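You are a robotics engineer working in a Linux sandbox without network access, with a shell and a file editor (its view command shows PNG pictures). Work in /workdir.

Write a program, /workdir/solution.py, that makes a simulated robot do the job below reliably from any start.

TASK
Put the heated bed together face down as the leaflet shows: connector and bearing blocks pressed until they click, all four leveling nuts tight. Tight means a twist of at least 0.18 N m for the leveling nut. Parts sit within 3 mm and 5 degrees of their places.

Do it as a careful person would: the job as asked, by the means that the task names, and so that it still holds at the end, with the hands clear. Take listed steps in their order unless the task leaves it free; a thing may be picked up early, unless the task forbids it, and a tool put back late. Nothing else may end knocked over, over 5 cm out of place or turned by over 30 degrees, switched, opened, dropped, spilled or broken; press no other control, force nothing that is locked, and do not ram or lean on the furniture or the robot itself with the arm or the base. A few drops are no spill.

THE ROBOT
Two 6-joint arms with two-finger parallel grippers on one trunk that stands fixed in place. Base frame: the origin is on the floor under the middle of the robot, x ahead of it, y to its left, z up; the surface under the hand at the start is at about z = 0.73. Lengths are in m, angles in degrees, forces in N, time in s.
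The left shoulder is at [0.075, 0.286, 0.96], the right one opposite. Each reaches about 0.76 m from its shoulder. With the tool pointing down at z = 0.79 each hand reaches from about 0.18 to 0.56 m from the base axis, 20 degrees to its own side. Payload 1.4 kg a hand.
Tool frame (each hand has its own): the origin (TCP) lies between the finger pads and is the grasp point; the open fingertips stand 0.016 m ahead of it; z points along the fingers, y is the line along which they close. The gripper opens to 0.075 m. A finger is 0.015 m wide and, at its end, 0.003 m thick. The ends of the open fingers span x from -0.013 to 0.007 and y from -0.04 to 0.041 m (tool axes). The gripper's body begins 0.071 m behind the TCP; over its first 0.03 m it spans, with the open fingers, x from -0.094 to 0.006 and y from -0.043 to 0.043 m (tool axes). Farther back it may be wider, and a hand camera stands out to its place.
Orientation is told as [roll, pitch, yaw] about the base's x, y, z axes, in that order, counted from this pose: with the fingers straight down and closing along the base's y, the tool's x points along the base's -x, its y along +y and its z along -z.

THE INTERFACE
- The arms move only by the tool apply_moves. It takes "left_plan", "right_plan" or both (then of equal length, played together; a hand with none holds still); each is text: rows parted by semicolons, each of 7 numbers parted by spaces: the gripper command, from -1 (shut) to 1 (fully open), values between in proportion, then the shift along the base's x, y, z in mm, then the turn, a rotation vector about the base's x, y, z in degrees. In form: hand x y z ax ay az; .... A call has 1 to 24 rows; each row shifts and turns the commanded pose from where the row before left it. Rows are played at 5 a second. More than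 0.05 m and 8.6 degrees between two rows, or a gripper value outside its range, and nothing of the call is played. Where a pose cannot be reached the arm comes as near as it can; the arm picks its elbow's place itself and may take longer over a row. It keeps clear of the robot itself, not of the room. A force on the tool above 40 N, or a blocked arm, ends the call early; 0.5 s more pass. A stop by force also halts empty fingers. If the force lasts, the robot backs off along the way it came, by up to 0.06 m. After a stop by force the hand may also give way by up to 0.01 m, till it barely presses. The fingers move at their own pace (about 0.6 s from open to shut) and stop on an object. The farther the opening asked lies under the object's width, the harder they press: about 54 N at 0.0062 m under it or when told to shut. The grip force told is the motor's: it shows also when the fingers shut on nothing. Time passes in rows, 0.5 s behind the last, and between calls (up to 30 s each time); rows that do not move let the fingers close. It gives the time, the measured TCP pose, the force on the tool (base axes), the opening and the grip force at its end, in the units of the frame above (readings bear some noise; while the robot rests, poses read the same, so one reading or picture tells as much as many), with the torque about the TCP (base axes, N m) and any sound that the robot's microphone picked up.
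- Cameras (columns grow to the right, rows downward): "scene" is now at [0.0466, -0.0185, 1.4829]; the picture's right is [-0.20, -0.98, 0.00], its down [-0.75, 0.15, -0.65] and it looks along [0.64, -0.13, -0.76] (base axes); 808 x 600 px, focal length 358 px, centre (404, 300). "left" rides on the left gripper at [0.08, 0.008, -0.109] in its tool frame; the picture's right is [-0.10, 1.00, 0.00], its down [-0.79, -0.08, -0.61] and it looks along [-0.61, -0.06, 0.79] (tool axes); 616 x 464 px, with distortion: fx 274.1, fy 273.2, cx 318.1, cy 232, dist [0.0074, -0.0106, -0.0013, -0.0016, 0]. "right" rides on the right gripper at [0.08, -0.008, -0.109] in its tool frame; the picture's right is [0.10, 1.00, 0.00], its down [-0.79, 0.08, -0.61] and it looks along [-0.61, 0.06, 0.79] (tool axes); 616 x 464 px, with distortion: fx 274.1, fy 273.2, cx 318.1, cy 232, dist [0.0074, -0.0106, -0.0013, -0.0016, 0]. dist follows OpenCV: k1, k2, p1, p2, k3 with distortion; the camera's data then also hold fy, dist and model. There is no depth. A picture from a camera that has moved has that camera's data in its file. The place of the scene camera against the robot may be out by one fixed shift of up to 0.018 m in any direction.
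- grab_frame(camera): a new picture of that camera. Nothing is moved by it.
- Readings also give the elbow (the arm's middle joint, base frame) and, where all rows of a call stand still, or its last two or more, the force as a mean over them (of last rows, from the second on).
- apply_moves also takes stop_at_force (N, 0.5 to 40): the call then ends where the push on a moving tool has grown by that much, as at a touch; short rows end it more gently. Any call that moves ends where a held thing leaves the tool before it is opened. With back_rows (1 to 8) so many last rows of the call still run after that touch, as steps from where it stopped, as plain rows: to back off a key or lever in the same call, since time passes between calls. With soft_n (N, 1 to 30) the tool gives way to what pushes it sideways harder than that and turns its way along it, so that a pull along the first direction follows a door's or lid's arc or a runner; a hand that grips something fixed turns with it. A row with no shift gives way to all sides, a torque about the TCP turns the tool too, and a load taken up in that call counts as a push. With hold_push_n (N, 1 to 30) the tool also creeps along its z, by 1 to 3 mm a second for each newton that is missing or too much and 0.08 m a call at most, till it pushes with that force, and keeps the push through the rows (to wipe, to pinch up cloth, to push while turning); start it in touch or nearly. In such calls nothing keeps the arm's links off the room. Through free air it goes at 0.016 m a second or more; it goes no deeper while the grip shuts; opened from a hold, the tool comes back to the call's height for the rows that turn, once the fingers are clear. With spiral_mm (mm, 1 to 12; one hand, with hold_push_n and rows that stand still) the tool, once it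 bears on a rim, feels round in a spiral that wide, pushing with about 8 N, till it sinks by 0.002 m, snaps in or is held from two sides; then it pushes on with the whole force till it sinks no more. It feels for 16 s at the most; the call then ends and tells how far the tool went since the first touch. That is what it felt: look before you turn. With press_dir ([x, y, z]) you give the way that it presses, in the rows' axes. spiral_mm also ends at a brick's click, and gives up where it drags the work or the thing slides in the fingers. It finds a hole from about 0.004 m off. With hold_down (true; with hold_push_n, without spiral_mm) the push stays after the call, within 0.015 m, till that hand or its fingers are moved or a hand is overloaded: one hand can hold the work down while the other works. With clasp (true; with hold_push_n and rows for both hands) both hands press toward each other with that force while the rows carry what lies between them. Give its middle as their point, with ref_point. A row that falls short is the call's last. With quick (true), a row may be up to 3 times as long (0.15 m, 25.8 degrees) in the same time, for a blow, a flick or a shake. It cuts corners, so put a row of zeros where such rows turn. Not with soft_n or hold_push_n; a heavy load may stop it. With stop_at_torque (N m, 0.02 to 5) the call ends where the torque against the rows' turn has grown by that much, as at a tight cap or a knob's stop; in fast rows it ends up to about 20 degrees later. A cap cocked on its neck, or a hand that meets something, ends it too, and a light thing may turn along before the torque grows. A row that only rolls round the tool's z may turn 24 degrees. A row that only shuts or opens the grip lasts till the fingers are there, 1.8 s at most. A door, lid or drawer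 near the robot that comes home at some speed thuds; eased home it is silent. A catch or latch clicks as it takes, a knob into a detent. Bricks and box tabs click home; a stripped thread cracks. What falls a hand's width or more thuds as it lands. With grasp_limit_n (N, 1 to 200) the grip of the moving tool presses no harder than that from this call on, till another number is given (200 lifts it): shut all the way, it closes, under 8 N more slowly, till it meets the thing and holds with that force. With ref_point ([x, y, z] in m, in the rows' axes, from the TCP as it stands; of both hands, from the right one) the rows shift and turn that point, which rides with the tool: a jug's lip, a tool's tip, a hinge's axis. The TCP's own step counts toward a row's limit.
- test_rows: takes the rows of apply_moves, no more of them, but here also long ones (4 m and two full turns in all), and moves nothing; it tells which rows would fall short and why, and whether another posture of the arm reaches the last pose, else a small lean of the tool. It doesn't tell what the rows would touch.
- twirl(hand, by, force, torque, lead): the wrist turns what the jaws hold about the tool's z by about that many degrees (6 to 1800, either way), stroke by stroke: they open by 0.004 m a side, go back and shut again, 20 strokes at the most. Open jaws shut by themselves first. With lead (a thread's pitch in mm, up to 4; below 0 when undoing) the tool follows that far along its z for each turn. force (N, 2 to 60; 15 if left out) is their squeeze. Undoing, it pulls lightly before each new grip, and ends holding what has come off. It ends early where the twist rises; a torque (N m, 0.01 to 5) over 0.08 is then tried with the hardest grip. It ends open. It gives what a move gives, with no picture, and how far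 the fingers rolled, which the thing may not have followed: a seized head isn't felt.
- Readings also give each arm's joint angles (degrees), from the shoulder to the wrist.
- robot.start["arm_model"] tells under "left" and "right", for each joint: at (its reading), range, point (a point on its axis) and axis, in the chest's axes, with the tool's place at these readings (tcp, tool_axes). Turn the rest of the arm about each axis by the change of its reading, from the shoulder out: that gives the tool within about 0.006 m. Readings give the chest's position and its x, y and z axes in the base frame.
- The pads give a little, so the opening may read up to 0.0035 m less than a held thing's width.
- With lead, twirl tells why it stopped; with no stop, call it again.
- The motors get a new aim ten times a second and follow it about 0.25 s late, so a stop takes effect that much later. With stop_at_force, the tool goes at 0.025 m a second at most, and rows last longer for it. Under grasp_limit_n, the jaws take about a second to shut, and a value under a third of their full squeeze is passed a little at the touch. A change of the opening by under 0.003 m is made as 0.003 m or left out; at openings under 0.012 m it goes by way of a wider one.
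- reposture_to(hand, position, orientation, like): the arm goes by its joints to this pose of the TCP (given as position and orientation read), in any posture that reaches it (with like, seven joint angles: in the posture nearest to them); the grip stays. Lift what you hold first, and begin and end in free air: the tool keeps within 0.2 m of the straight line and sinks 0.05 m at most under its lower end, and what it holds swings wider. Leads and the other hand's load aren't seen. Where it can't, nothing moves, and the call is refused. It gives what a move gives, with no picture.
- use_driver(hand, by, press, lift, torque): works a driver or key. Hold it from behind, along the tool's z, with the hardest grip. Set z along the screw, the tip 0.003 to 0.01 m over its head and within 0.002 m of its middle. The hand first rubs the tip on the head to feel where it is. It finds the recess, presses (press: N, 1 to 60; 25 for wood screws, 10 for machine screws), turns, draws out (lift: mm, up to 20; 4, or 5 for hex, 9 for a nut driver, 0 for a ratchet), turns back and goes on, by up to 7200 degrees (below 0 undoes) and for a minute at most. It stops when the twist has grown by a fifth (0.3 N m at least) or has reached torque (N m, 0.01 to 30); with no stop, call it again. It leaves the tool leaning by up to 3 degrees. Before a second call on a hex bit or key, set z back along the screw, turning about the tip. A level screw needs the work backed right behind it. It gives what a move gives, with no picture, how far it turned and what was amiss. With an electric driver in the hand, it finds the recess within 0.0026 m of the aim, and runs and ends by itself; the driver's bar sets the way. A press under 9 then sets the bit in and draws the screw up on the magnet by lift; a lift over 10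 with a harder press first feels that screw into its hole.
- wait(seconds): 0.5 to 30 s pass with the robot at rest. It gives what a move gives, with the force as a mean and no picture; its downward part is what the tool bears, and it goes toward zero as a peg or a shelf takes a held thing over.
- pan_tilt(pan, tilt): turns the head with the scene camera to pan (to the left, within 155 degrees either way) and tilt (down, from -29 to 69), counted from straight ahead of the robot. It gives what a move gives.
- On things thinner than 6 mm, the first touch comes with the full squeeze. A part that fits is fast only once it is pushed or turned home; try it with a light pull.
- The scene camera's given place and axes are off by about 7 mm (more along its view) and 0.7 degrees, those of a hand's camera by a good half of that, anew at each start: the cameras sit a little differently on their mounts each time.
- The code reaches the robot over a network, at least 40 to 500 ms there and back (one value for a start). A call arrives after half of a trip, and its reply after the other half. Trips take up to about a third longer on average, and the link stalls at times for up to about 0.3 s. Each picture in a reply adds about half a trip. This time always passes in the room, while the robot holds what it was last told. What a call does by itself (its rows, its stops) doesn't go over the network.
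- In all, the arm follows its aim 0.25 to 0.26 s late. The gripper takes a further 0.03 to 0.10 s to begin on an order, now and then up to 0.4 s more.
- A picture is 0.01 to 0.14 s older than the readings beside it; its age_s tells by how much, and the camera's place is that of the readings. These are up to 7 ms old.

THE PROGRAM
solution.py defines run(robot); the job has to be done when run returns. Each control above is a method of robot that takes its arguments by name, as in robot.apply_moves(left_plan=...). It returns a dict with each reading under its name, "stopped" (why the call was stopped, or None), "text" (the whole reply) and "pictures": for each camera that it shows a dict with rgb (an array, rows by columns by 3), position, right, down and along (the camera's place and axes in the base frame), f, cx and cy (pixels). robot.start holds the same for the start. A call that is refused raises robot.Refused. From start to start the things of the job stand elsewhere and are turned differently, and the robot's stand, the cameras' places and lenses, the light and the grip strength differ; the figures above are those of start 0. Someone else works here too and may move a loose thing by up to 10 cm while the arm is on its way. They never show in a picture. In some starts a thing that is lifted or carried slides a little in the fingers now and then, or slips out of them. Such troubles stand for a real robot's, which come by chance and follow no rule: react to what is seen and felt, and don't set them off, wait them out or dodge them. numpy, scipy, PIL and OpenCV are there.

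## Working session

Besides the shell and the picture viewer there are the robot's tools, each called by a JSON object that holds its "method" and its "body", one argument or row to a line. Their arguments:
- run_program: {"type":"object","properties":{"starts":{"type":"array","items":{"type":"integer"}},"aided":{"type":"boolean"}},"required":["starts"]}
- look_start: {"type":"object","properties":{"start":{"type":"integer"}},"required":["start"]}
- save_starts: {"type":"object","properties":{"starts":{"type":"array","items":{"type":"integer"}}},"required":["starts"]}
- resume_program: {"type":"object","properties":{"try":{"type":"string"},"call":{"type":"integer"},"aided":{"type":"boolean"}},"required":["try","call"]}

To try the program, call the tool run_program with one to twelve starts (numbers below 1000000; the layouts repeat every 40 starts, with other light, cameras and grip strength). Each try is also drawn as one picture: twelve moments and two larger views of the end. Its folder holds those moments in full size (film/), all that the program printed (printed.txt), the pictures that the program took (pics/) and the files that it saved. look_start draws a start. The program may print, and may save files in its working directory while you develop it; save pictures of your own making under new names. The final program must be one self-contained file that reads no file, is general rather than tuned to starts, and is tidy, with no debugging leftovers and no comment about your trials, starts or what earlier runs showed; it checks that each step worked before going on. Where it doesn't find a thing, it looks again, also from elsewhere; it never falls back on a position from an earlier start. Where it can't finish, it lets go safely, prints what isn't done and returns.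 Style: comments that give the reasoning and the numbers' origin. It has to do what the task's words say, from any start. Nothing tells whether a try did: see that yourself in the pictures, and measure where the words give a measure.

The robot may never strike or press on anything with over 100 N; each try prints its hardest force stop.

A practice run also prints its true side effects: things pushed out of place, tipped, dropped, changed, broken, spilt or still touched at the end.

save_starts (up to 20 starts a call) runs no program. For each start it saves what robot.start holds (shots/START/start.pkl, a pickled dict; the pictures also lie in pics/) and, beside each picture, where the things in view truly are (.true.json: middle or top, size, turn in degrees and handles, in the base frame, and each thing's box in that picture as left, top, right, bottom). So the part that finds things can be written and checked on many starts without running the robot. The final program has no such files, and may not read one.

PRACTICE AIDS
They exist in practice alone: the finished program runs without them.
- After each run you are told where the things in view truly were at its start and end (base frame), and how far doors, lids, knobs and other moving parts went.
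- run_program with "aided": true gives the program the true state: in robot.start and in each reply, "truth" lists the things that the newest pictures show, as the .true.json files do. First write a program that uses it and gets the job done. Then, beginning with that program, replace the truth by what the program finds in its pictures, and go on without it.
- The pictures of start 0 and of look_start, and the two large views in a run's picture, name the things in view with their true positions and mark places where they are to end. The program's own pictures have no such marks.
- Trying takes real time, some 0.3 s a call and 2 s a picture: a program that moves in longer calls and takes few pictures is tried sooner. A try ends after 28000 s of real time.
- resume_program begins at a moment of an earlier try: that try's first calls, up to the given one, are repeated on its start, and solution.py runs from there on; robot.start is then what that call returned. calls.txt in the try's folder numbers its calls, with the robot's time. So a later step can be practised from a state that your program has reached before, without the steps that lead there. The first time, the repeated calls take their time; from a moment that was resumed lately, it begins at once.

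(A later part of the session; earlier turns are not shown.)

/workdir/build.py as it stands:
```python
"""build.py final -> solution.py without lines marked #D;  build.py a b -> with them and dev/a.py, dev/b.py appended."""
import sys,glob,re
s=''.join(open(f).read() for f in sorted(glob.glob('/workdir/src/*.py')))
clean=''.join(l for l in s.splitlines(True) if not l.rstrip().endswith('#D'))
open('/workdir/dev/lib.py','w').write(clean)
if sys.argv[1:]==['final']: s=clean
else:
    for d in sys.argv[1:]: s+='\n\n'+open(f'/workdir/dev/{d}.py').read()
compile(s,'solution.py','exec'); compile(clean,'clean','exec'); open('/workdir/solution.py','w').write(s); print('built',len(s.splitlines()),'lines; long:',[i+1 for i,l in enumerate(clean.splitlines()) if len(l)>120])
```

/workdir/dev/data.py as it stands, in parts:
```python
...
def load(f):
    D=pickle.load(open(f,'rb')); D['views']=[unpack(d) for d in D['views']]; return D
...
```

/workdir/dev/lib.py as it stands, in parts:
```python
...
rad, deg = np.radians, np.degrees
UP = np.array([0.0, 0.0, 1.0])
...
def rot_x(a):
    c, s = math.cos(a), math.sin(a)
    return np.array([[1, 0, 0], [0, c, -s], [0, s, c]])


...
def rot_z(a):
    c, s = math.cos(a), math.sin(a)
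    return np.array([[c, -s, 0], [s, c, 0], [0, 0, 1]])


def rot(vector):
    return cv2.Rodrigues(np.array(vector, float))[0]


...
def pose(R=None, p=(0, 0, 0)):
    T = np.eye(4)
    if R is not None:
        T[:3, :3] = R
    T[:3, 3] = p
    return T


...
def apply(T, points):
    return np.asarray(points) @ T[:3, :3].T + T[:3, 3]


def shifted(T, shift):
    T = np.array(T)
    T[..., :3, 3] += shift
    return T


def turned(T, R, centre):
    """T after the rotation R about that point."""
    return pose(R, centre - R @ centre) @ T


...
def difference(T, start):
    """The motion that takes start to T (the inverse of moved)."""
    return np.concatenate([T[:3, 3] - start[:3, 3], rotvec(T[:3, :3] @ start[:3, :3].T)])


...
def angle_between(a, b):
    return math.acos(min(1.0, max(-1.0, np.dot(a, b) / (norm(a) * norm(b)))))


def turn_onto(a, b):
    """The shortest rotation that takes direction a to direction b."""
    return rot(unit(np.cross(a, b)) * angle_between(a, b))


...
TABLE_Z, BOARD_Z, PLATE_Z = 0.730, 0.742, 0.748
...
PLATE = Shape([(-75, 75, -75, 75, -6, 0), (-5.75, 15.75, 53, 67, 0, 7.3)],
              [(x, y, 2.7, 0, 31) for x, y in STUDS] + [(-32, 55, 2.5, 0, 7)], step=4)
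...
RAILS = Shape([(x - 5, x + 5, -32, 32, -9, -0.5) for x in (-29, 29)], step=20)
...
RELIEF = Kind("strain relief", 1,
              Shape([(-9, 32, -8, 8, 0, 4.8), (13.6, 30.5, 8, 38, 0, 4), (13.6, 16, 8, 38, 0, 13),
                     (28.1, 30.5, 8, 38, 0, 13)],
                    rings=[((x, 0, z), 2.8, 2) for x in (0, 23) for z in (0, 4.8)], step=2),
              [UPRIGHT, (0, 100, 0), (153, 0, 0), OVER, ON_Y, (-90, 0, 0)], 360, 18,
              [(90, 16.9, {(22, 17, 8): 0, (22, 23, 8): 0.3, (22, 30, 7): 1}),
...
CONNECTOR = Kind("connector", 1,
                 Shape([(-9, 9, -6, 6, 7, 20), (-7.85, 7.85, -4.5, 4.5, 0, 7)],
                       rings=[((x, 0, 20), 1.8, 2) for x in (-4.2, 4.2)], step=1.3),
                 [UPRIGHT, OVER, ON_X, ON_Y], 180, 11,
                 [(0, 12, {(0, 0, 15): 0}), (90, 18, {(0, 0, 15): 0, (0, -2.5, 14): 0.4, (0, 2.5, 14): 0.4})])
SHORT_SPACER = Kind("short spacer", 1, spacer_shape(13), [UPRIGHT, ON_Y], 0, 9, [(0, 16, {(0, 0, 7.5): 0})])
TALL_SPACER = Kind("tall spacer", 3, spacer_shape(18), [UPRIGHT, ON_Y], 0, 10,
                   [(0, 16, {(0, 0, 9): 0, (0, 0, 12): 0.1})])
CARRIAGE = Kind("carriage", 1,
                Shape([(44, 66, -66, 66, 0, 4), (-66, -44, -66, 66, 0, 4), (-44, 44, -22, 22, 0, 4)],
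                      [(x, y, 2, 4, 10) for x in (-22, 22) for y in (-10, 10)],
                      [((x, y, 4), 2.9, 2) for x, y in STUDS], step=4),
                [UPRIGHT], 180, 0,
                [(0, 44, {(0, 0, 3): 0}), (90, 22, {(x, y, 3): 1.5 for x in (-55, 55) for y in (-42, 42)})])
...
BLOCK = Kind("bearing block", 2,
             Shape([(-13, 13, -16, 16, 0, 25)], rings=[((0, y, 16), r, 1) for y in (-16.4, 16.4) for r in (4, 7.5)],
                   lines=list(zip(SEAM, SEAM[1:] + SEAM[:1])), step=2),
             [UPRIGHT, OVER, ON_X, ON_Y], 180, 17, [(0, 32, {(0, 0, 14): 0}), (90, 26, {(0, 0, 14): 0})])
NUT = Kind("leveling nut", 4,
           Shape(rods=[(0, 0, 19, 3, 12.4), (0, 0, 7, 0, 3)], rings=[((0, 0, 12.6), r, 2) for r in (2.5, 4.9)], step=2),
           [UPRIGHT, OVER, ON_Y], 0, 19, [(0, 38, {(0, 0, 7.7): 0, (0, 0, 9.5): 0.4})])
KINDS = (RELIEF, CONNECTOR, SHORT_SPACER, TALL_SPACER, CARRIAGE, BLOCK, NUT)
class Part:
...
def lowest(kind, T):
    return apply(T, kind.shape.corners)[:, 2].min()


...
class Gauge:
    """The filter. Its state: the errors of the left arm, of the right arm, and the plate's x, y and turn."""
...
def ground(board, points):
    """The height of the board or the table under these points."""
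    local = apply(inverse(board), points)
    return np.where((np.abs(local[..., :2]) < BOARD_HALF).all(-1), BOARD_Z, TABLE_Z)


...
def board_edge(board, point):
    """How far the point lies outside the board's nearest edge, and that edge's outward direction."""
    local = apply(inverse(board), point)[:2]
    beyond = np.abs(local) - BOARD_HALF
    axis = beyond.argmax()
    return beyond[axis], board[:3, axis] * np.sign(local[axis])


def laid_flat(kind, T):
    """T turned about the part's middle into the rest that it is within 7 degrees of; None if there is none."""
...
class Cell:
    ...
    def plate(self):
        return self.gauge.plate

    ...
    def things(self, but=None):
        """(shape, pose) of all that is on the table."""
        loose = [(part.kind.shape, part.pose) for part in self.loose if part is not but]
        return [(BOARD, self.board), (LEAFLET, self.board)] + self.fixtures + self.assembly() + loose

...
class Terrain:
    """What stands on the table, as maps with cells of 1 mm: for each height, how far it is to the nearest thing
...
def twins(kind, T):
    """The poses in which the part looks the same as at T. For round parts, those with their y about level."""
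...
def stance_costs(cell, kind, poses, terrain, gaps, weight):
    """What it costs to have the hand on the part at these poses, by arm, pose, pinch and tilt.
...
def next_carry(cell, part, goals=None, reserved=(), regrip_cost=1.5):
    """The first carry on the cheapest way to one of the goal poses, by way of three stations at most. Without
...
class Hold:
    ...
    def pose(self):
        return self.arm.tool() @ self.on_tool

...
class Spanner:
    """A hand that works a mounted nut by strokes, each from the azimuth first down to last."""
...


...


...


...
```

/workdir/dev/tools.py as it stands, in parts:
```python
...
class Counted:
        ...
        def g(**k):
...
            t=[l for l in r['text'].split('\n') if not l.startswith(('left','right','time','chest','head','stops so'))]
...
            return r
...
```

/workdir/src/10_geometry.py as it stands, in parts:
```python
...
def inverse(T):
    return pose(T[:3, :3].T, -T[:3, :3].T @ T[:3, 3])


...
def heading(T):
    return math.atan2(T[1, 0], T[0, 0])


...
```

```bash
# Bringing the plate near. Its studs have to be within 0.53 m of an arm's base for
# the hand to turn about them; if they are not, it is drawn closer on the board.
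# ---------------------------------------------------------------------------

PLATE_CORNERS = np.array([(x, y, 0) for x in (-75, 75) for y in (-75, 75)]) * MM
WORK_POINTS = np.array([(x, y, 0) for x, y in (*STUDS, SOCKET)]) * MM


def awkwardness(T):
    """Grows as the studs get too far from the arms or too close to their stand, and as the plate leaves the
    middle, where either arm can bring parts."""
    points = apply(T, WORK_POINTS)
    far = np.min([np.linalg.norm((points - base)[:, :2], axis=1) for base in ARM_BASE.values()], axis=0)
    return (np.logaddexp(0, (far - 0.515) / 0.008) + np.exp((0.33 - points[:, 0]) / 0.015)).sum() + 6 * abs(T[1, 3])


def swept(cell, goal):
    """The plate's poses on the way to the goal."""
    gap = difference(goal, cell.plate)
    return [moved(cell.plate, gap * t) for t in np.linspace(0, 1, int(norm(gap[:3]) / 0.03) + 3)[1:]]


def in_the_way(cell, goal):
    """The loose parts that the plate comes within 15 mm of; it swings a little as it is drawn."""
    places = [inverse(T) for T in swept(cell, goal)]
    outlines = [(part, apply(part.pose, part.kind.shape.corners)) for part in cell.loose]
    return [part for part, corners in outlines
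            if any(np.abs(apply(T, corners)[:, :2]).max(1).min() < 90 * MM for T in places)]


def better_place(cell, stuck):
    """The best pose for the plate on the board, or None if it is not worth moving. stuck: parts that stay."""
    options, now = [], awkwardness(cell.plate)
    for turn, x, y in itertools.product(rad(np.arange(-45, 46, 7.5)), np.arange(-28, 29, 2), np.arange(-8, 9)):
        T = pose(rot_z(turn) @ cell.plate[:3, :3], np.r_[apply(cell.board, (0.01 * x, 0.01 * y, 0))[:2], PLATE_Z])
        if (np.abs(apply(inverse(cell.board) @ T, PLATE_CORNERS)[:, :2]) < BOARD_HALF + 8 * MM).all():
            options.append((awkwardness(T) + 1 + 4 * norm(T[:3, 3] - cell.plate[:3, 3]) + abs(turn), T))
    best = (now, None)
    for cost, T in sorted(options, key=lambda option: option[0]):
        if cost < best[0]:
            parts = in_the_way(cell, T)
            if not any(part.kind is CARRIAGE or part in stuck for part in parts):
                best = min(best, (cost + 0.7 * len(parts), T), key=lambda b: b[0])
    P('better place', now, best[0], cell.plate[:3, 3] * 1e3, None if best[1] is None else mmdeg(difference(best[1], cell.plate)))  #D
    return best[1]


def drag_plate(cell, goal):
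    """Takes the plate by a stud and draws it towards the goal, as far as one grip reaches. A stud in front is
    best, as the plate trails behind it; and its weight is borne best with the fingers closing towards its middle."""
    start, terrain, best = cell.plate, Terrain(cell.things()), (np.inf,)
    gap, axes = difference(goal, start), [tool_axes(*a) for a in itertools.product(rad(range(0, 360, 15)), rad(range(0, 40, 8)))]
    for stud in np.array([(x, y, 19) for x, y in STUDS]) * MM:
        grips = np.array([pose(R, stud - 6 * MM * R[:, 2]) for R in axes])
        outward = unit(stud * (1, 1, 0))
        costs = 1.5 * np.abs(grips[:, :3, 0] @ outward) - 1.5 * unit(gap[:3]) @ start[:3, :3] @ outward
        costs = np.where(terrain.room(start @ grips, 35 * MM) > 4 * MM, costs, np.inf)
        for arm, share in itertools.product(cell.arms.values(), (1, 0.7, 0.4)):
            postures = [posture_costs(arm, moved(start, gap * share * t) @ grips) for t in (0, 0.5, 1)]
            total = costs + 0.5 * np.max(postures, axis=0) + 8 * (1 - share)
            best = min(best, (total.min(), arm, grips[total.argmin()], share), key=lambda b: b[0])
    if not np.isfinite(best[0]):
        raise Trouble("no hand reaches a stud of the bed plate")
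    _, arm, grip, share = best
    P('drag', best[0], arm.side, share, grip[:3, 3] * 1e3, deg(angle_between(grip[:3, 2], -UP)))  #D
    cell.use(arm).set_opening(35 * MM, LIGHT)
    hover_over(arm, terrain, start @ grip, 35 * MM, 30 * MM)
    if cell.look(arm, at_plate=True).on_plate is None:
        raise Trouble("the bed plate is no longer where it was")
    start = cell.plate
    descend(arm, start @ grip, terrain.room([start @ grip], 35 * MM)[0])
    arm.set_opening(0)
    arm.set_opening(0, HARDEST)
    if arm.opening > 2 * MM:
        n = int(max(norm(gap[:3]) / (5 * MM), abs(gap[5]) / rad(2)) * share) + 2
        way = [shifted(moved(start, gap * share * t), 3 * MM * (t < 1) * UP) @ grip for t in eased(n)]
        arm.glide([arm.reach(T) for T in way])
        T = arm.tool() @ inverse(grip)
        cell.gauge.plate = pose(rot_z(heading(T)), (*T[:2, 3], PLATE_Z))
    P('  dragged', arm.opening * 1e3, arm.reading('force'), mmdeg(difference(cell.plate, goal)))  #D
    arm.set_opening(35 * MM)
    rise(arm, 35 * MM)
    cell.gauge.loosen(8 * MM, rad(6))
    cell.check_plate()


def bring_near(cell):
    stuck = []
    for _ in range(12):
        goal = better_place(cell, stuck)
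        if goal is None:
            return
        parts = in_the_way(cell, goal)
        if not parts:
            drag_plate(cell, goal)
        for part in parts:
            try:
                carry = next_carry(cell, part, reserved=[(PLATE, T) for T in swept(cell, goal)])
            except Trouble:
                stuck.append(part)
                break
            P('===== aside', part.kind.name, carry.cost, carry.arm.side, carry.goal[:3, 3] * 1e3)  #D
            set_down(take(cell, part, carry), carry.goal)
EOF
cat > src/90_job.py <<'EOF'


# ---------------------------------------------------------------------------
# The job, in the leaflet's order.
# ---------------------------------------------------------------------------

class Step:
    """One part and its seat on the plate (mm). lowest: how far below or above that the hand has to have room."""

    def __init__(self, kind, place, fits, lowest=0):
        self.kind, self.seat, self.fits, self.lowest = kind, pose(p=np.array(place) * MM), fits, lowest * MM

    def part(self, cell):
        return next((p for p in cell.mounted if p.kind is self.kind and norm(p.pose[:3, 3] - self.seat[:3, 3]) < MM), None)

    def done(self, cell):
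        return self.part(cell) is not None and (self.kind is not NUT or self.part(cell).tight)


# The studs' round tips end 31 mm over the plate, the relief's pin 7 mm, the socket 7.3 mm, the carriage's pins 28 mm.
STEPS = [Step(RELIEF, (*STUDS[0], 0), [Fit(30, 5, 1.6, (0.6, 2, 1.5)), Fit(7, 2.5, 0, (3, 3, 1.2), 3, slide_home)]),
         Step(CONNECTOR, (*SOCKET, 0), [Fit(7.3, 2, 0.7, (0.4, 1.5, 1.2), 1, press_home)], -2),
         Step(SHORT_SPACER, (*STUDS[0], 5), [Fit(25.5, 5, 1.6, (0.6, 2, 30), 0, slide_home)]),
         *(Step(TALL_SPACER, (*stud, 0), [Fit(30.5, 5, 1.6, (0.6, 2, 30), 0, slide_home)]) for stud in STUDS[1:]),
         Step(CARRIAGE, (0, 0, 18), [Fit(12.5, 4, 1.2, (0.6, 1, 0.5), 0, slide_home)]),
         *(Step(BLOCK, (x, 0, 22), [Fit(6, 2, 1, (0.5, 1.5, 1.5), 1, press_home)], -2) for x in (-22, 22)),
         *(Step(NUT, (*stud, 22), [Fit(8.5, 2.5, 1.6, (0.6, 1.5, 30), 0, start_thread)], 3) for stud in STUDS)]


def choose_carry(cell, step):
    """Of the loose parts of this kind the nearest that can go straight to the seat, else the cheapest."""
    seat, options = cell.plate @ step.seat, []
    goals = twins(step.kind, shifted(seat, step.lowest * UP))
    parts = sorted((p for p in cell.loose if p.kind is step.kind), key=lambda p: norm(p.centre - seat[:3, 3]))
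    for part in parts:
        with contextlib.suppress(Trouble):
            options.append((part, next_carry(cell, part, goals)))
            if options[-1][1].final:
                return options[-1]
    if options:
        return min(options, key=lambda option: option[1].cost)
    if not parts:
        raise Trouble(f"no {step.kind.name} is to be found")
    # A neighbour may be in the fingers' way.
    for other in sorted(cell.loose, key=lambda p: norm(p.centre - parts[0].centre))[1:3]:
        with contextlib.suppress(Trouble):
            around = [(PLATE, pose(p=parts[0].centre))]
            return other, next_carry(cell, other, reserved=around)
    raise Trouble(f"no grip brings the {step.kind.name} to its place")


def mount(cell, step):
    for _ in range(6):
        part, carry = choose_carry(cell, step)
        P('=====', carry.arm.reply['time'], part.kind.name, 'final' * carry.final, 'cost', carry.cost, carry.arm.side, 'from', part.centre * 1e3, deg(angle_between(part.pose[:3, 2], UP)), 'to', carry.goal[:3, 3] * 1e3, deg(angle_between(carry.goal[:3, 2], UP)), 'tilts', *[deg(angle_between((T @ carry.tool)[:3, 2], -UP)) for T in (carry.start, carry.goal)], carry.tool[:3, 3] * 1e3, carry.width * 1e3, deg(carry.arm.joints(carry.goal @ carry.tool)).round())  #D
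        planned_on = cell.plate
        hold = take(cell, part, carry)
        if carry.final:
            seat = shifted(inverse(planned_on) @ carry.goal, -step.lowest * UP)
            return put_on(hold, seat, step.fits)
        set_down(hold, carry.goal)
    raise Trouble(f"the {step.kind.name} cannot be got into a grip that suits its place")


def do(cell, step):
    part = step.part(cell)
    if part is None:
        part = mount(cell, step)
        if step.kind is NUT:
            part.raised = THREAD_LENGTH
        elif not in_place(cell, part, [cell.look(cell.working, at_plate=True)]) and step.kind not in SNAPPING:
            cell.mounted.remove(part)
            raise Trouble(f"the {step.kind.name} did not stay in its place")
    if step.kind is NUT:
        screw_down(cell, part)


SNAPPING = (CONNECTOR, BLOCK)


def free_hand(cell):
    """Gets the working hand clear. What it holds goes back to where it was taken from."""
    arm, hold = cell.working, cell.hold
    if arm is None:
        return
    if hold and grips_it(arm, hold.carry.width):
        rise(arm, 40 * MM)
        set_down(hold, hold.carry.start)
    cell.hold = None
    if arm.grip < -0.9:
        arm.set_opening(arm.opening + 12 * MM)
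    rise(arm, 40 * MM)


def take_stock(cell):
    """After a mishap nothing is taken for granted: plate, mounted parts and loose parts are all looked at."""
    free_hand(cell)
    cell.check_plate()
    covered = any(part.kind is CARRIAGE for part in cell.mounted)
    for part in list(cell.mounted):
        held_fast = part.kind in SNAPPING or (part.kind is NUT and part.raised < THREAD_LENGTH / 2)
        if not held_fast and (not covered or part.kind in (CARRIAGE, NUT)):
            if not in_place(cell, Part(part.kind, shifted(part.pose, part.raised * UP))):
                cell.mounted.remove(part)
    survey(cell)


def assemble(cell):
    """Does whichever step comes first of those not done. A step may fail six times before the job is given up."""
    failures, fresh = collections.Counter(), False
    while True:
        step = next((step for step in STEPS if not step.done(cell)), None)
        try:
            if cell.board is None:
                cell.calibrate()
                survey(cell)
            elif not fresh:
                take_stock(cell)
            fresh = True
            if not cell.mounted:
                bring_near(cell)
            step = next((step for step in STEPS if not step.done(cell)), None)
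            if step is None:
                return
            checkpoint(cell, f'{STEPS.index(step):02d}')  #D
            do(cell, step)
        except (Trouble, cell.robot.Refused) as trouble:
            P('TROUBLE', trouble, cell.working and cell.working.reply['time'], where(trouble))  #D
            failures[step] += 1
            if failures[step] > 6:
                raise Trouble(str(trouble)) from trouble
            if cell.working:
                cell.mishaps.append((cell.working, cell.working.tool()))
            fresh = False


def run(robot):
    cell = Cell(robot)
    try:
        assemble(cell)
    except Trouble as trouble:
        print(f"Stopped, because {trouble}.")
        with contextlib.suppress(Trouble, robot.Refused):
            free_hand(cell)
    for arm in cell.arms.values():
        with contextlib.suppress(Trouble, robot.Refused):
            park(arm)
    left = collections.Counter(step.kind.name for step in STEPS if not step.done(cell))
    print("Not done: " + ", ".join(f"{n} x {name}" for name, n in left.items()) if left else "The heated bed is together.")
EOF
python3 - <<'EOF'
import sys; sys.path.insert(0,'/workdir/tmp')
from ed import *
sub('src/10_geometry.py','import functools\n','import collections\nimport contextlib\nimport functools\n')
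sub('src/15_parts.py','''        self.kind, self.pose = kind, T
''','''        self.kind, self.pose = kind, T
        self.raised, self.tight = 0.0, False  # of a nut: how high it still is on its thread, and whether it is tight
''')
sub('src/70_grasps.py','''    def __init__(self, arm, grips, pinch, tilt, start, goal, final):
        self.arm, self.start, self.goal, self.final = arm, start, goal, final''','''    def __init__(self, arm, grips, pinch, tilt, start, goal, final, cost):
        self.arm, self.start, self.goal, self.final, self.cost = arm, start, goal, final, cost''')
cut('src/70_grasps.py','    carry = Carry(cell.arms[SIDES[a]]',None,'''    start = starts[takes[a, :, pinch, tilt].argmin()]
    return Carry(cell.arms[SIDES[a]], grips, pinch, tilt, start, goal, final, (first + onward)[best])
''')
EOF
cat > dev/tools.py <<'EOF'
# ---- development helpers (not part of the final program)
import pickle,time,os,sys,traceback
np.set_printoptions(precision=1,suppress=True,linewidth=250)
KEY={RELIEF:'relief',CONNECTOR:'connector',SHORT_SPACER:'short',TALL_SPACER:'tall',CARRIAGE:'carriage',BLOCK:'block',NUT:'nut'}
LOG={}; ROBOT=[None]; TRUE={}
def P(*a,file='log'):
    if file not in LOG: LOG[file]=open(file+'.txt','a')
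    print(*[round(float(x),2) if isinstance(x,(float,np.floating)) else x for x in a],file=LOG[file],flush=True)
def mmdeg(d): return np.r_[d[:3]*1e3,deg(d[3:])]
def where(e): return ' '.join(f.name for f in traceback.extract_tb(e.__traceback__))
def crop(v,p,size=.08,out=130):
    w=max(int(size/v.pixel_size(p)),8); c=v.project(p)
    return cv2.resize(cv2.getRectSubPix(v.rgb,(w,w),tuple(np.clip(c,0,[615,463]))),(out,out),interpolation=cv2.INTER_CUBIC).clip(0,255)[...,::-1].astype(np.uint8).copy(),c,out/w
NSHOT=[0]
def shot(v,kind,T,name,size=None,out=260):
    im,c,s=crop(v,apply(T,kind.shape.centre),size or max(.06,kind.shape.radius*2.6),out)
    for u in (Sight(v,kind).edges(T)[1]-c)*s+(out-1)/2: cv2.circle(im,tuple((u*16).round().astype(int)),8,(0,255,255),-1,cv2.LINE_AA,4)
    n=getattr(v,'call',0); NSHOT[0]+=1
    pickle.dump((n,name,kind.name,T,v.pose,getattr(v,'tool',None),getattr(v,'opening',None),getattr(getattr(v,'arm',None),'side',None)),open('looks.pkl','ab'))
    cv2.putText(im,f'{n} {name}',(2,12),0,.45,(255,255,255)); os.makedirs('s',exist_ok=True); cv2.imwrite(f's/{n:04d}_{NSHOT[0]%100:02d}.jpg',im)
def truth_gap(cell,part):
    r=ROBOT[0]; tag=f'#{r.calls}' if r else ''
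    tr=[t for t in (r.truth if r else []) if 'size' in t]
    for t in tr:
        if t['name']=='heated bed plate': TRUE['W']=pose(rot_z(rad(t['yaw'])),(*t['centre'][:2],PLATE_Z))
    tr=[t for t in tr if KEY[part.kind] in t['name']]
    if not tr or 'W' not in TRUE: return tag
    T=TRUE['W']@inverse(cell.plate)@part.pose; c=apply(T,part.kind.shape.centre); t=min(tr,key=lambda t:norm(c-t['centre']))
    per=deg(part.kind.period) or 1
    return f"{tag} TRUE-mine {(t['centre']-c)*1e3} tilt {t['tilt']} yaw {(t['yaw']-deg(heading(T))+per/2)%per-per/2:.0f}"
class Counted:
    def __init__(s,robot): s._r=robot; s.calls=0; s.start=s.start0=robot.start; s.Refused=robot.Refused; s.last=None; s.truth=[]
    def __getattr__(s,n):
        f=getattr(s._r,n)
        def g(**k):
            s.calls+=1; r=s.last=f(**k)
            if r.get('pictures') and 'truth' in r: s.truth=r['truth']
            t=[l for l in r['text'].split('\n') if not l.startswith(('left','right','time','chest','head','stops so'))]
            if (t or r['stopped']) and n!='grab_frame': P('TEXT',f'#{s.calls}',r.get('time'),n,t)
            return r
        return g
def named(): return {**{k.name:k for k in KINDS},**{'shape '+k.name:k.shape for k in KINDS},'rails':RAILS}
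class Pk(pickle.Pickler):
    def persistent_id(s,o):
        if isinstance(o,Counted): return 'robot'
        if isinstance(o,(Kind,Shape)): return next((n for n,k in named().items() if k is o),None)
        if isinstance(o,type) and globals().get(o.__name__) is o: return 'class '+o.__name__
    def reducer_override(s,o):
        if globals().get(type(o).__name__) is type(o) and not isinstance(o,type):
            import copyreg; return copyreg._reconstructor,(type(o),object,None),o.__dict__
        return NotImplemented
def save(robot,obj,name):
    with open(f'{name}.pkl','wb') as f: Pk(f).dump((robot.calls,robot.start0,obj))
    P('SAVED',name,'call',robot.calls,'cpu',time.process_time())
def checkpoint(cell,name): save(cell.robot,cell,f'c{name}_{cell.robot.calls}')
def restore(robot,path):
    class U(pickle.Unpickler):
        def persistent_load(s,i):
            if i=='robot': return robot
            if i.startswith('class '): return globals()[i[6:]]
            return named()[i]
    n,st,obj=U(open(path,'rb')).load()
    if robot is not None: robot.calls=n; robot.start=robot.start0=st
    return obj
def sighted(h,d):
    s=unit((h.pose[:3,3]-h.arm.camera()[:3,3])*(1,1,0)); A=np.array([s,np.cross(UP,s),UP]); return mmdeg(np.r_[A@d[:3],A@d[3:]])
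def counted(robot):
    snap=Cell.snap
    def s2(c,arm):
        v=snap(c,arm); v.call=c.robot.calls; return v
    Cell.snap=s2; ROBOT[0]=Counted(robot); return ROBOT[0]
EOF
cat > dev/full.py <<'EOF'
_run=run
class Enough(BaseException): pass
_checkpoint=checkpoint
def checkpoint(cell,name):
    _checkpoint(cell,name)
    if int(name)>=globals().get('UNTIL',99) or cell.robot.last['time']>globals().get('LIMIT',5000): raise Enough
def run(robot):
    try: _run(counted(robot))
    except Enough: print('enough')
    P('END',ROBOT[0].calls,ROBOT[0].last['time'],'cpu',time.process_time())
EOF
python3 build.py tools full
```

```text
built 2486 lines; long: [1866, 2063, 2181, 2243, 2375]
```

```bash
cd /workdir
cat > tmp/plan.py <<'EOF'
import sys,time,json,glob,pickle; sys.path.insert(0,'/workdir/dev')
from lib import *
import lib
np.set_printoptions(precision=0,suppress=True,linewidth=200)
KEY={RELIEF:'relief',CONNECTOR:'connector',SHORT_SPACER:'short',TALL_SPACER:'tall',CARRIAGE:'carriage',BLOCK:'block',NUT:'nut'}
class R: pass
def layout(n):
    r=R(); r.start=pickle.load(open(f'/workdir/shots/{n}/start.pkl','rb')); c=Cell(r); seen={}
    for f in glob.glob(f'/workdir/shots/{n}/pics/*.true.json'):
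        d=json.load(open(f)); d=d if isinstance(d,list) else d.get('things',d)
        for t in d:
            if 'size' in t: seen[t['name'],tuple(t['centre'])]=t
    tr=list(seen.values()); g=lambda s:[t for t in tr if s in t['name']][0]
    t=g('bed plate'); c.gauge=Gauge(c.arms,pose(rot_z(rad(t['yaw'])),(*t['centre'][:2],PLATE_Z)))
    t=g('work board'); T=pose(rot_z(rad(t['yaw'])),(*t['centre'][:2],BOARD_Z)); c.board=T if T[0,1]>0 else T@pose(rot_z(np.pi))
    for t in tr:
        for k in KINDS:
            if KEY[k] in t['name']:
                p=np.array(t['centre']); Rm=rot_z(rad(t['yaw'])); tilt=t['tilt']
                if tilt>60:
                    Rm=Rm@rot_x(np.pi/2)
                    if tilt>170: Rm=Rm@rot_x(np.pi/2)
                elif tilt>2: Rm=rot(np.cross(UP,board_edge(c.board,p)[1])*rad(tilt))@Rm
                T=pose(Rm,p-Rm@k.shape.centre); c.loose.append(Part(k,T))
                if k is CARRIAGE: c.fixtures.append((RAILS,T))
    return c
def tl(T,k): return round(deg(angle_between((T@k.tool)[:3,2],-UP)))
if __name__=='__main__':
  for n in map(int,sys.argv[1:]):
    c=layout(n); t0=time.process_time(); out=[]; stuck=[]
    for _ in range(8):
        goal=better_place(c,stuck)
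        if goal is None: break
        parts=in_the_way(c,goal)
        if not parts:
            out.append(f'MOVE {c.plate[:2,3]*1e3}->{goal[:2,3]*1e3} {deg(difference(goal,c.plate)[5]):.0f}deg aw {awkwardness(c.plate):.1f}->{awkwardness(goal):.1f}'); c.gauge.plate=goal
        for p in parts:
            try: k=next_carry(c,p,reserved=[(PLATE,T) for T in swept(c,goal)]); p.pose=k.goal; out.append(f'aside:{KEY[p.kind]}:{k.cost:.1f}')
            except Trouble: stuck.append(p); out.append(f'STUCK:{KEY[p.kind]}'); break
    out.append(f'aw {awkwardness(c.plate):.1f} |')
    for step in STEPS:
        s=[]
        try:
            for _ in range(6):
                p,k=choose_carry(c,step); s.append(f"{k.arm.side[0]}{k.cost:.1f}"+('' if p.kind is step.kind else '!'))
                if k.final:
                    c.loose.remove(p); s.append(f't{tl(k.goal,k)}'); break
                p.pose=laid_flat(p.kind,k.goal)
                if p.pose is None:
                    rest=max(p.kind.rests,key=lambda r:(k.goal[:3,:3]@r[2])[2]); p.pose=turned(k.goal,turn_onto(k.goal[:3,:3]@rest[2],UP),apply(k.goal,p.kind.shape.centre))
                p.pose=shifted(p.pose,(ground(c.board,p.centre)-lowest(p.kind,p.pose))*UP)
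            else: s.append('LOOP')
        except Trouble as e: s.append('NONE' if 'found' in str(e) else 'FAIL')
        m=Part(step.kind,step.seat); c.mounted.append(m)
        if step.kind is NUT:
            try: sp=Spanner(c,m); s.append(f'[{sp.arm.side[0]}{deg(sp.tilt):.0f}/{deg(sp.first-sp.last):.0f}]')
            except Trouble: s.append('[NOTURN]')
        out.append(KEY[step.kind][:4]+':'+'>'.join(s))
    print(n,' '.join(out),f'{time.process_time()-t0:.0f}s',flush=True)
EOF
timeout 550 python3 tmp/plan.py 28 9
```

```text
28 MOVE [455.   0.]->[420. -20.] 0deg aw 4.5->0.6 aw 0.6 | reli:l5.4>l2.5>t12 conn:l11.2>r2.2>t12 shor:l2.3!>l2.2!>l2.2!>l2.2!>l2.2!>l2.2!>LOOP tall:r1.4>t24 tall:l1.2>t18 tall:l1.1>t6 carr:l1.1>t12 bloc:r1.1>t18 bloc:r1.2>t12 nut:l1.3>t18>[l17/160] nut:r1.2>t18>[r12/180] nut:r1.1>t18>[r12/180] nut:r1.2>t18>[l17/180] 20s
9 aside:block:2.1 aside:nut:2.6 aside:nut:2.6 MOVE [ 659. -107.]->[ 506. -265.] 8deg aw 79.7->2.5 aw 2.5 | reli:l5.9>r2.5>t18 conn:r11.7>r2.2>t12 shor:r1.9>t12 tall:r2.5>t42 tall:l3.3>r1.1>t6 tall:r7.3>r1.1>t6 carr:r5.4>t48 bloc:r1.4>t30 bloc:r1.2>t12 nut:r1.2>t18>[r17/150] nut:r1.2>t18>[r17/160] nut:r1.1>t18>[r12/180] nut:NONE>[r17/170] 18s
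```

```bash
cd /workdir && (OMP_NUM_THREADS=1 OPENBLAS_NUM_THREADS=1 python3 tmp/plan.py $(seq 0 19) > tmp/p1.txt 2>&1 &  OMP_NUM_THREADS=1 OPENBLAS_NUM_THREADS=1 python3 tmp/plan.py $(seq 20 39) > tmp/p2.txt 2>&1; wait); cat tmp/p1.txt tmp/p2.txt | sed -e 's/>\[/[/g' -e 's/aw [0-9.]* |/|/'
```

```text
0 aside:nut:2.5 MOVE [ 598. -110.]-[ 480. -200.] -8deg aw 43.0->1.5 | reli:r2.2>t12 conn:r11.3>r8.1>r2.1>t12 shor:l3.6>t30 tall:r1.7>t18 tall:r2.7>t42 tall:l7.1>r1.1>t6 carr:l4.8>t36 bloc:r1.5>t24 bloc:r2.0>t24 nut:r1.8>t18[r12/180] nut:r2.3>t36[r17/150] nut:r1.2>t18[r12/180] nut:r2.1>t6[r12/180] 15s
1 MOVE [ 505. -138.]-[ 464. -151.] 7deg aw 5.1->1.0 | reli:r2.3>t12 conn:r11.2>r8.0>r1.9>t12 shor:l3.8>r1.4>t12 tall:r1.1>t6 tall:r1.2>t18 tall:r1.9>t36 carr:l2.2>t36 bloc:r0.9>t18 bloc:r1.2>t18 nut:r1.1>t18[r12/180] nut:r1.2>t12[r17/170] nut:r1.2>t18[r17/150] nut:r1.2>t18[r17/170] 11s
2 aside:block:2.1 MOVE [512. -72.]-[ 480. -170.] 0deg aw 12.6->1.2 | reli:r4.3>t24 conn:r8.6>r1.9>t12 shor:r2.6>t30 tall:r1.4>t24 tall:r1.8>t30 tall:r1.3>t24 carr:r5.4>t48 bloc:r1.6>t18 bloc:r1.1>t18 nut:r1.1>t18[r12/180] nut:r1.2>t12[r12/180] nut:r4.0>t48[r17/170] nut:r1.2>t18[r17/150] 11s
3 aside:relief:4.3 MOVE [549.  61.]-[470. 110.] 7deg aw 32.3->2.3 | reli:l2.0>t18 conn:l8.5>l2.2>t12 shor:l1.6>t12 tall:l1.4>t18 tall:l7.0>l1.1>t6 tall:l7.9>l1.1>t6 carr:l3.0>t18 bloc:l1.6>t18 bloc:r2.2>t30 nut:l1.2>t18[l17/160] nut:l1.9>t24[l17/130] nut:r1.3>t18[l12/180] nut:r2.3>t36[l12/180] 14s
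4 aside:nut:2.6 MOVE [455.  50.]-[420.  30.] 0deg aw 4.5->0.7 | reli:l5.0>t0 conn:r9.6>l2.2>t12 shor:l1.4>t12 tall:l1.3>t24 tall:l1.2>t6 tall:l7.0>r1.2>t18 carr:l0.9>t6 bloc:l0.9>t18 bloc:r1.3>t18 nut:l1.8>t24[l17/170] nut:r1.2>t18[r17/160] nut:r1.1>t18[r17/180] nut:r1.2>t18[l17/180] 12s
5 MOVE [ 492. -124.]-[ 430. -100.] 0deg aw 5.1->0.8 | reli:l4.8>r2.0>t12 conn:l11.2>r8.0>r2.0>t12 shor:l2.5>t24 tall:r1.2>t18 tall:r1.1>t6 tall:l3.7!>l2.6!>l2.6!>l2.6!>l2.6!>l2.6!>LOOP carr:l1.5>t24 bloc:r1.0>t18 bloc:r5.2>r1.2>t12 nut:r1.2>t18[r17/160] nut:r1.1>t18[r17/170] nut:r1.1>t12[r17/170] nut:r1.2>t18[r12/180] 30s
6 aside:tall:2.3 aside:nut:2.6 MOVE [586.  58.]-[460.  10.] 7deg aw 35.0->1.7 | reli:l3.1>t6 conn:l11.3>l7.9>l1.9>t12 shor:l1.6>t12 tall:l1.1>t6 tall:l1.3>t18 tall:l7.5>r1.3>t18 carr:l3.0>t18 bloc:r1.3>t24 bloc:r1.4>t18 nut:r2.0>t18[r12/180] nut:l1.1>t18[l12/180] nut:r2.1>t30[l17/140] nut:r1.3>t18[r17/130] 18s
7 aside:block:2.1 MOVE [530.  -4.]-[430. -40.] 7deg aw 18.4->0.5 | reli:l2.3>t12 conn:l8.2>l1.9>t12 shor:l1.5>t12 tall:l1.2>t18 tall:r1.3>t18 tall:l2.3>t12 carr:l1.2>t18 bloc:r0.9>t6 bloc:r1.2>t18 nut:l1.4>t12[l12/180] nut:l1.8>t18[l17/150] nut:r1.2>t18[r17/170] nut:r1.1>t18[r17/180] 11s
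8 MOVE [455.  50.]-[420.  30.] 0deg aw 4.5->0.7 | reli:l1.9>t12 conn:l11.4>l2.2>t12 shor:l1.4>t12 tall:r1.3>t18 tall:l1.2>t6 tall:l1.1>t6 carr:l0.9>t6 bloc:r1.2>t24 bloc:r1.3>t18 nut:r1.9>t30[l17/170] nut:r1.3>t18[r17/160] nut:r1.1>t18[r17/180] nut:r1.8>t24[l17/180] 8s
9 aside:block:2.1 aside:nut:2.6 aside:nut:2.6 MOVE [ 659. -107.]-[ 506. -265.] 8deg aw 79.7->2.5 | reli:l5.9>r2.5>t18 conn:r11.7>r2.2>t12 shor:r1.9>t12 tall:r2.5>t42 tall:l3.3>r1.1>t6 tall:r7.3>r1.1>t6 carr:r5.4>t48 bloc:r1.4>t30 bloc:r1.2>t12 nut:r1.2>t18[r17/150] nut:r1.2>t18[r17/160] nut:r1.1>t18[r12/180] nut:NONE[r17/170] 19s
10 aside:block:2.1 MOVE [500. -39.]-[420. -40.] 8deg aw 10.0->0.6 | reli:r2.8>t6 conn:l10.4>r2.0>t12 shor:l3.5>t30 tall:r1.2>t18 tall:l1.1>t6 tall:l1.3>t18 carr:l1.1>t18 bloc:r1.1>t6 bloc:r1.3>t12 nut:r1.2>t18[r12/180] nut:r1.1>t12[r12/180] nut:r1.2>t18[l17/170] nut:r1.3>t18[l17/160] 11s
11 aside:nut:2.6 MOVE [578. -22.]-[ 492. -199.] -15deg aw 38.7->1.6 | reli:l4.9>r2.0>t12 conn:l9.3>r2.0>t12 shor:r1.7>t12 tall:r1.3>t24 tall:l1.7>t30 tall:l2.9>t42 carr:l3.9>t36 bloc:r1.1>t18 bloc:r6.1>r1.3>t12 nut:r1.2>t18[r17/160] nut:r1.2>t12[r12/180] nut:r1.1>t18[r12/180] nut:r2.2>t30[r17/150] 16s
12 aside:nut:2.6 aside:nut:2.6 MOVE [534.  10.]-[ 460. -120.] 22deg aw 21.7->1.3 | reli:r3.6>t24 conn:l11.0>r2.5>t12 shor:l1.9>t12 tall:r1.2>t18 tall:r2.6>t42 tall:l1.7>t30 carr:l3.3>t18 bloc:r0.9>t6 bloc:r5.6>t48 nut:r1.1>t18[r17/180] nut:r1.3>t18[r17/140] nut:r1.3>t18[r17/170] nut:r1.2>t18[r17/170] 13s
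13 aside:nut:2.6 MOVE [ 505. -100.]-[ 450. -120.] 0deg aw 10.8->1.0 | reli:r5.9>r2.0>t12 conn:l12.1>l4.0>r2.0>t12 shor:l2.5>t30 tall:r1.2>t18 tall:r1.1>t6 tall:r1.2>t18 carr:l2.1>t30 bloc:r4.1>r0.9>t6 bloc:NONE nut:r1.6>t18[r17/170] nut:r1.1>t18[r12/180] nut:r1.1>t12[r17/180] nut:r1.2>t18[r17/170] 16s
14 aside:relief:3.0 aside:nut:2.6 MOVE [571.  18.]-[430.  10.] 0deg aw 34.3->0.3 | reli:l3.4>t18 conn:r8.2>r1.9>t12 shor:l4.3>t18 tall:l1.2>t18 tall:l1.1>t6 tall:l1.4>t18 carr:l1.1>t12 bloc:l2.6>t12 bloc:r1.3>t18 nut:r1.8>t24[r17/160] nut:l2.4>t30[r17/180] nut:r1.2>t18[l12/180] nut:r1.9>t24[l12/180] 14s
Traceback (most recent call last):
  File "/workdir/tmp/plan.py", line 30, in <module>
    c=layout(n); t0=time.process_time(); out=[]; stuck=[]
  File "/workdir/tmp/plan.py", line 15, in layout
    t=g('work board'); T=pose(rot_z(rad(t['yaw'])),(*t['centre'][:2],BOARD_Z)); c.board=T if T[0,1]>0 else T@pose(rot_z(np.pi))
  File "/workdir/tmp/plan.py", line 13, in <lambda>
    tr=list(seen.values()); g=lambda s:[t for t in tr if s in t['name']][0]
                                       ~~~~~~~~~~~~~~~~~~~~~~~~~~~~~~~~~^^^
IndexError: list index out of range
20 aside:tall:2.2 aside:nut:2.6 MOVE [564.   1.]-[440. 110.] 0deg aw 27.0->0.9 | reli:l5.5>l2.6>t12 conn:l8.2>l1.9>t12 shor:l1.4>t12 tall:l1.1>t6 tall:l1.2>t18 tall:l1.3>t18 carr:l1.0>t6 bloc:l0.9>t18 bloc:r2.2>t30 nut:r1.2>t18[l17/180] nut:r2.0>t30[l17/170] nut:r2.9>t42[l17/170] nut:r1.9>t24[l17/150] 14s
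21 MOVE [491.  18.]-[430.  10.] 0deg aw 7.5->0.3 | reli:l2.7>t12 conn:r8.2>r1.9>t12 shor:l1.4>t12 tall:l1.1>t6 tall:l1.2>t18 tall:l1.6>t24 carr:l1.1>t6 bloc:r1.0>t18 bloc:r1.4>t18 nut:r1.2>t18[r17/170] nut:r2.0>t30[l12/180] nut:r1.9>t24[l17/160] nut:r1.8>t24[r17/150] 8s
22 aside:block:2.1 MOVE [549.  53.]-[450. 110.] 0deg aw 24.7->0.8 | reli:l2.6>t0 conn:l8.3>l1.9>t12 shor:l1.6>t12 tall:l1.1>t6 tall:l10.0>l6.8>l1.1>t6 tall:l10.2>l6.9>l1.2>t18 carr:l1.0>t12 bloc:l1.1>t6 bloc:r2.1>t24 nut:l1.2>t18[l17/150] nut:r1.2>t18[l17/180] nut:l2.4>t36[l12/180] nut:r2.9>t42[l17/180] 18s
23 aside:block:2.3 aside:nut:3.1 MOVE [586. -30.]-[ 480. -170.] -7deg aw 41.7->1.2 | reli:l2.7>t24 conn:r8.3>r1.9>t12 shor:l3.7>t30 tall:r1.2>t18 tall:r1.3>t18 tall:l3.2>t48 carr:l3.5>t36 bloc:r1.0>t6 bloc:r1.2>t18 nut:r1.2>t12[r17/180] nut:r1.2>t18[r17/170] nut:r1.3>t18[r17/160] nut:r1.1>t18[r12/180] 12s
24 | reli:l5.5>r1.9>t12 conn:r12.0>l3.9>r1.9>t12 shor:l2.3>t24 tall:r1.6>t30 tall:l1.2>t18 tall:r2.1!>r2.1!>r2.1!>r2.1!>r2.1!>r2.1!>LOOP carr:r2.1!>r2.1!>r2.1!>r2.1!>r2.1!>r2.1!>LOOP bloc:r1.0>t6 bloc:r1.4>t24 nut:r1.2>t18[r12/180] nut:r1.1>t18[r12/180] nut:r1.3>t12[l12/120] nut:r1.2>t18[r12/180] 44s
25 aside:tall:2.2 aside:nut:2.6 MOVE [555. 100.]-[460. 140.] 0deg aw 28.7->1.1 | reli:l1.8>t12 conn:l8.5>l2.1>t12 shor:l1.5>t12 tall:l1.3>t18 tall:l1.1>t6 tall:l1.1>t6 carr:l3.0>t18 bloc:l1.0>t18 bloc:r2.7>t36 nut:l1.1>t18[l17/180] nut:l2.8>t36[l17/170] nut:r2.0>t30[l17/180] nut:FAIL[l17/170] 16s
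26 aside:block:2.1 aside:nut:3.1 aside:nut:2.6 aside:nut:2.6 MOVE [545.  20.]-[ 477. -138.] 0deg aw 20.6->1.5 | reli:l5.2>r2.4>t12 conn:l8.0>r1.9>t12 shor:l4.4>r1.4>t18 tall:l2.7>t30 tall:r2.6>t30 tall:l3.4>r1.3>t18 carr:l3.7>t24 bloc:r1.4>t30 bloc:r1.2>t12 nut:r1.1>t18[r12/180] nut:r1.2>t12[r12/180] nut:r1.3>t18[r17/140] nut:r1.2>t18[r17/170] 19s
27 MOVE [525. -35.]-[430. -50.] 15deg aw 15.7->0.6 | reli:r2.5>t12 conn:l10.9>l3.8>r1.8>t12 shor:r1.5>t12 tall:l1.3>t24 tall:l1.1>t6 tall:l1.6>t12 carr:l1.3>t18 bloc:r1.1>t6 bloc:l7.9>l4.6>t48 nut:r1.2>t18[r17/170] nut:r2.0>t30[r17/180] nut:r1.1>t18[l17/180] nut:r1.4>t18[l17/170] 16s
28 MOVE [455.   0.]-[420. -20.] 0deg aw 4.5->0.6 | reli:l5.4>l2.5>t12 conn:l11.2>r2.2>t12 shor:l2.3!>l2.2!>l2.2!>l2.2!>l2.2!>l2.2!>LOOP tall:r1.4>t24 tall:l1.2>t18 tall:l1.1>t6 carr:l1.1>t12 bloc:r1.1>t18 bloc:r1.2>t12 nut:l1.3>t18[l17/160] nut:r1.2>t18[r12/180] nut:r1.1>t18[r12/180] nut:r1.2>t18[l17/180] 20s
29 aside:block:2.1 MOVE [502.  70.]-[ 470. -130.] 0deg aw 13.8->1.6 | reli:l5.2>r2.3>t18 conn:l11.2>l4.1>r2.1>t12 shor:l2.7>t30 tall:r1.9>t36 tall:l2.0>t36 tall:l2.6>t30 carr:l3.4>t24 bloc:r1.0>t6 bloc:l4.1>r1.2>t12 nut:r2.2>t30[r17/150] nut:r1.2>t18[r17/170] nut:r1.4>t18[r17/170] nut:r1.2>t12[r17/180] 18s
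30 aside:block:2.1 MOVE [455.   0.]-[420. -40.] 0deg aw 4.5->0.7 | reli:l3.3!>l2.6!>l2.2!>l2.2!>l2.2!>l2.2!>LOOP conn:r2.4>t12 shor:l1.6>t12 tall:l1.6>t30 tall:r1.2>t6 tall:l1.1>t6 carr:l1.1>t18 bloc:r1.1>t12 bloc:r1.2>t12 nut:r1.7>t18[l17/140] nut:r1.2>t18[r17/170] nut:r1.2>t12[r12/180] nut:r1.2>t12[l12/180] 29s
31 aside:relief:3.0 MOVE [534.  70.]-[450. 120.] 0deg aw 24.2->1.1 | reli:l3.9>t0 conn:r13.3>l2.1>t12 shor:l1.4>t12 tall:l1.3>t18 tall:l1.1>t6 tall:l3.2>t12 carr:l1.0>t6 bloc:l2.0>t36 bloc:r2.1>t30 nut:l1.1>t18[l17/170] nut:l1.3>t18[l17/140] nut:l2.1>t24[l12/180] nut:r2.0>t30[l17/180] 11s
32 aside:block:2.1 aside:nut:2.6 aside:nut:2.6 aside:nut:2.6 MOVE [555.  50.]-[ 460. -130.] 0deg aw 36.5->1.2 | reli:l5.2>r2.3>t12 conn:r8.0>r2.1>t12 shor:l2.8>t30 tall:r1.4>t24 tall:l1.9>t30 tall:r7.1>r1.1>t6 carr:l3.3>t24 bloc:r1.1>t18 bloc:r1.2>t12 nut:r1.3>t18[r17/150] nut:r1.9>t30[r17/180] nut:r1.1>t18[r17/170] nut:l1.2>t18[r17/180] 20s
33 aside:tall:2.2 MOVE [538.   0.]-[440.  -0.] 23deg aw 23.4->0.3 | reli:l2.4>t12 conn:l8.4>l1.9>t12 shor:l1.5>t12 tall:l1.3>t18 tall:r1.2>t18 tall:l1.2>t18 carr:l1.1>t18 bloc:r1.1>t6 bloc:r1.7>t24 nut:l1.4>t12[l17/180] nut:r1.9>t24[l17/170] nut:r1.2>t18[r17/160] nut:r1.1>t18[r17/180] 10s
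34 aside:block:2.1 MOVE [494. -24.]-[429. -24.] 7deg aw 8.2->0.4 | reli:l2.8>t12 conn:l8.3>l1.9>t12 shor:l1.7>t12 tall:l1.1>t6 tall:l1.2>t18 tall:l1.7>t24 carr:l1.1>t18 bloc:r1.0>t12 bloc:r1.3>t12 nut:r1.1>t18[r12/180] nut:r2.3>t36[l12/180] nut:r1.4>t18[l17/170] nut:r7.6>r4.0>t42[r17/150] 13s
35 aside:relief:3.0 MOVE [505.  50.]-[420.  30.] 0deg aw 17.6->0.7 | reli:l4.1>t0 conn:l9.2>l2.2>t12 shor:l1.4>t12 tall:r3.0>t0 tall:l1.2>t6 tall:l1.1>t6 carr:l1.1>t6 bloc:r1.2>t18 bloc:r1.2>t18 nut:r2.5>t36[l17/170] nut:r1.2>t18[r17/160] nut:r1.5>t12[r17/180] nut:r1.2>t18[l17/180] 11s
36 aside:block:2.1 aside:nut:2.6 MOVE [505. -98.]-[ 440. -118.] 0deg aw 11.1->0.8 | reli:r3.3>t12 conn:l9.6>r2.0>t12 shor:l2.6>t24 tall:r1.2>t18 tall:r1.3>t18 tall:r1.2>t18 carr:l1.9>t30 bloc:r0.9>t18 bloc:NONE nut:r1.3>t18[r17/170] nut:r1.1>t18[r17/170] nut:r1.2>t12[r17/180] nut:r1.2>t18[r12/180] 11s
37 aside:nut:2.6 MOVE [504. -47.]-[ 439. -127.] -30deg aw 16.8->0.9 | reli:r2.5>t12 conn:r9.1>r1.9>t12 shor:l3.5>t30 tall:r1.1>t6 tall:r1.2>t18 tall:l7.0>r1.2>t6 carr:l3.1>t24 bloc:r1.2>t6 bloc:r1.2>t12 nut:r1.4>t18[r17/170] nut:r1.2>t18[r12/180] nut:r1.2>t12[r12/180] nut:r1.8>t24[r12/170] 12s
38 aside:nut:2.6 MOVE [505.   0.]-[430. -20.] 0deg aw 19.2->0.8 | reli:l2.5>t18 conn:l10.1>l4.3>r2.3>t12 shor:l1.5>t18 tall:r1.3>t18 tall:r1.2>t6 tall:l2.4>t12 carr:l1.2>t18 bloc:r2.0>t6 bloc:r1.2>t12 nut:l2.6>t30[l17/160] nut:r1.2>t18[r17/170] nut:r3.4>t24[r17/180] nut:r1.4>t18[l12/180] 13s
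39 aside:block:2.1 MOVE [457.  -9.]-[422.  -9.] -15deg aw 4.5->0.7 | reli:l2.6>t18 conn:l8.4>r2.1>t12 shor:l1.8>t12 tall:r1.2>t12 tall:l1.2>t18 tall:l1.1>t6 carr:l1.1>t12 bloc:r1.2>t12 bloc:r1.2>t18 nut:l1.4>t18[l17/150] nut:l2.9>t42[r17/180] nut:r1.2>t12[r12/180] nut:r1.2>t18[l17/170] 11s
```

```bash
cd /workdir
cat > tmp/plan2.py <<'EOF'
import sys; sys.path.insert(0,'/workdir/tmp')
from plan import *
for n in (5,24,25,28,30):
    c=layout(n); print('layout',n,'board',c.board[:2,3]*1e3,round(deg(heading(c.board))),'plate',c.plate[:2,3]*1e3)
    ter=Terrain(c.things())
    for p in c.loose:
        st=twins(p.kind,p.pose); t=stance_costs(c,p.kind,st,ter,(4,7,11),.4)
        if t.min()>1.5: print('  ',p.kind.name,p.centre*1e3,'tilt',round(deg(angle_between(p.pose[:3,2],UP))),'best',t.min(),'n',np.isfinite(t).sum(),'local',apply(inverse(c.board),p.centre)*1e3)
EOF
python3 tmp/plan2.py; python3 - <<'EOF'
import json,glob
import numpy as np
out=[]
for n in range(40):
    seen={}
    for f in glob.glob(f'/workdir/shots/{n}/pics/*.true.json'):
        d=json.load(open(f)); d=d if isinstance(d,list) else d.get('things',d)
        for t in d:
            if 'size' in t: seen[t['name'],tuple(t['centre'])]=t
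    for t in seen.values():
        if t['centre'][0]<.275: out.append((t['centre'][0],t['centre'][1],n,t['name'],t['tilt']))
for o in sorted(out): print(o)
EOF
```

```text
layout 5 board [ 440. -100.] -90 plate [ 492. -124.]
   tall spacer [279. -19. 739.] tilt 0 best inf n 0 local [ -81. -161.   -3.]
layout 24 board [ 488. -134.] -135 plate [397. -60.]
   tall spacer [731.  66. 751.] tilt 0 best inf n 0 local [-313.   30.    9.]
layout 25 board [540. 100.] -90 plate [555. 100.]
layout 28 board [440.   0.] -90 plate [455.   0.]
   short spacer [206. 263. 736.] tilt 0 best inf n 0 local [-263. -234.   -6.]
layout 30 board [440.   0.] -90 plate [455.   0.]
   strain relief [281. 241. 744.] tilt 33 best inf n 0 local [-241. -159.    2.]
(0.206, 0.263, 28, 'short bed spacer', 0)
(0.238, 0.117, 18, 'short bed spacer', 0)
(0.245, 0.18, 39, 'short bed spacer', 0)
(0.245, 0.262, 17, 'short bed spacer', 0)
(0.25, -0.066, 18, 'linear bearing block', 0)
(0.251, 0.009, 4, 'linear bearing block', 0)
(0.253, 0.24, 18, 'tall bed spacer', 0)
(0.255, 0.019, 5, 'tall bed spacer', 0)
(0.256, 0.102, 8, 'tall bed spacer', 0)
(0.261, 0.299, 16, 'short bed spacer', 0)
(0.265, 0.089, 30, 'tall bed spacer', 0)
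(0.27, -0.332, 24, 'leveling nut', 0)
(0.271, -0.27, 5, 'linear bearing block', 24)
(0.272, -0.173, 5, 'leveling nut', 19)
```

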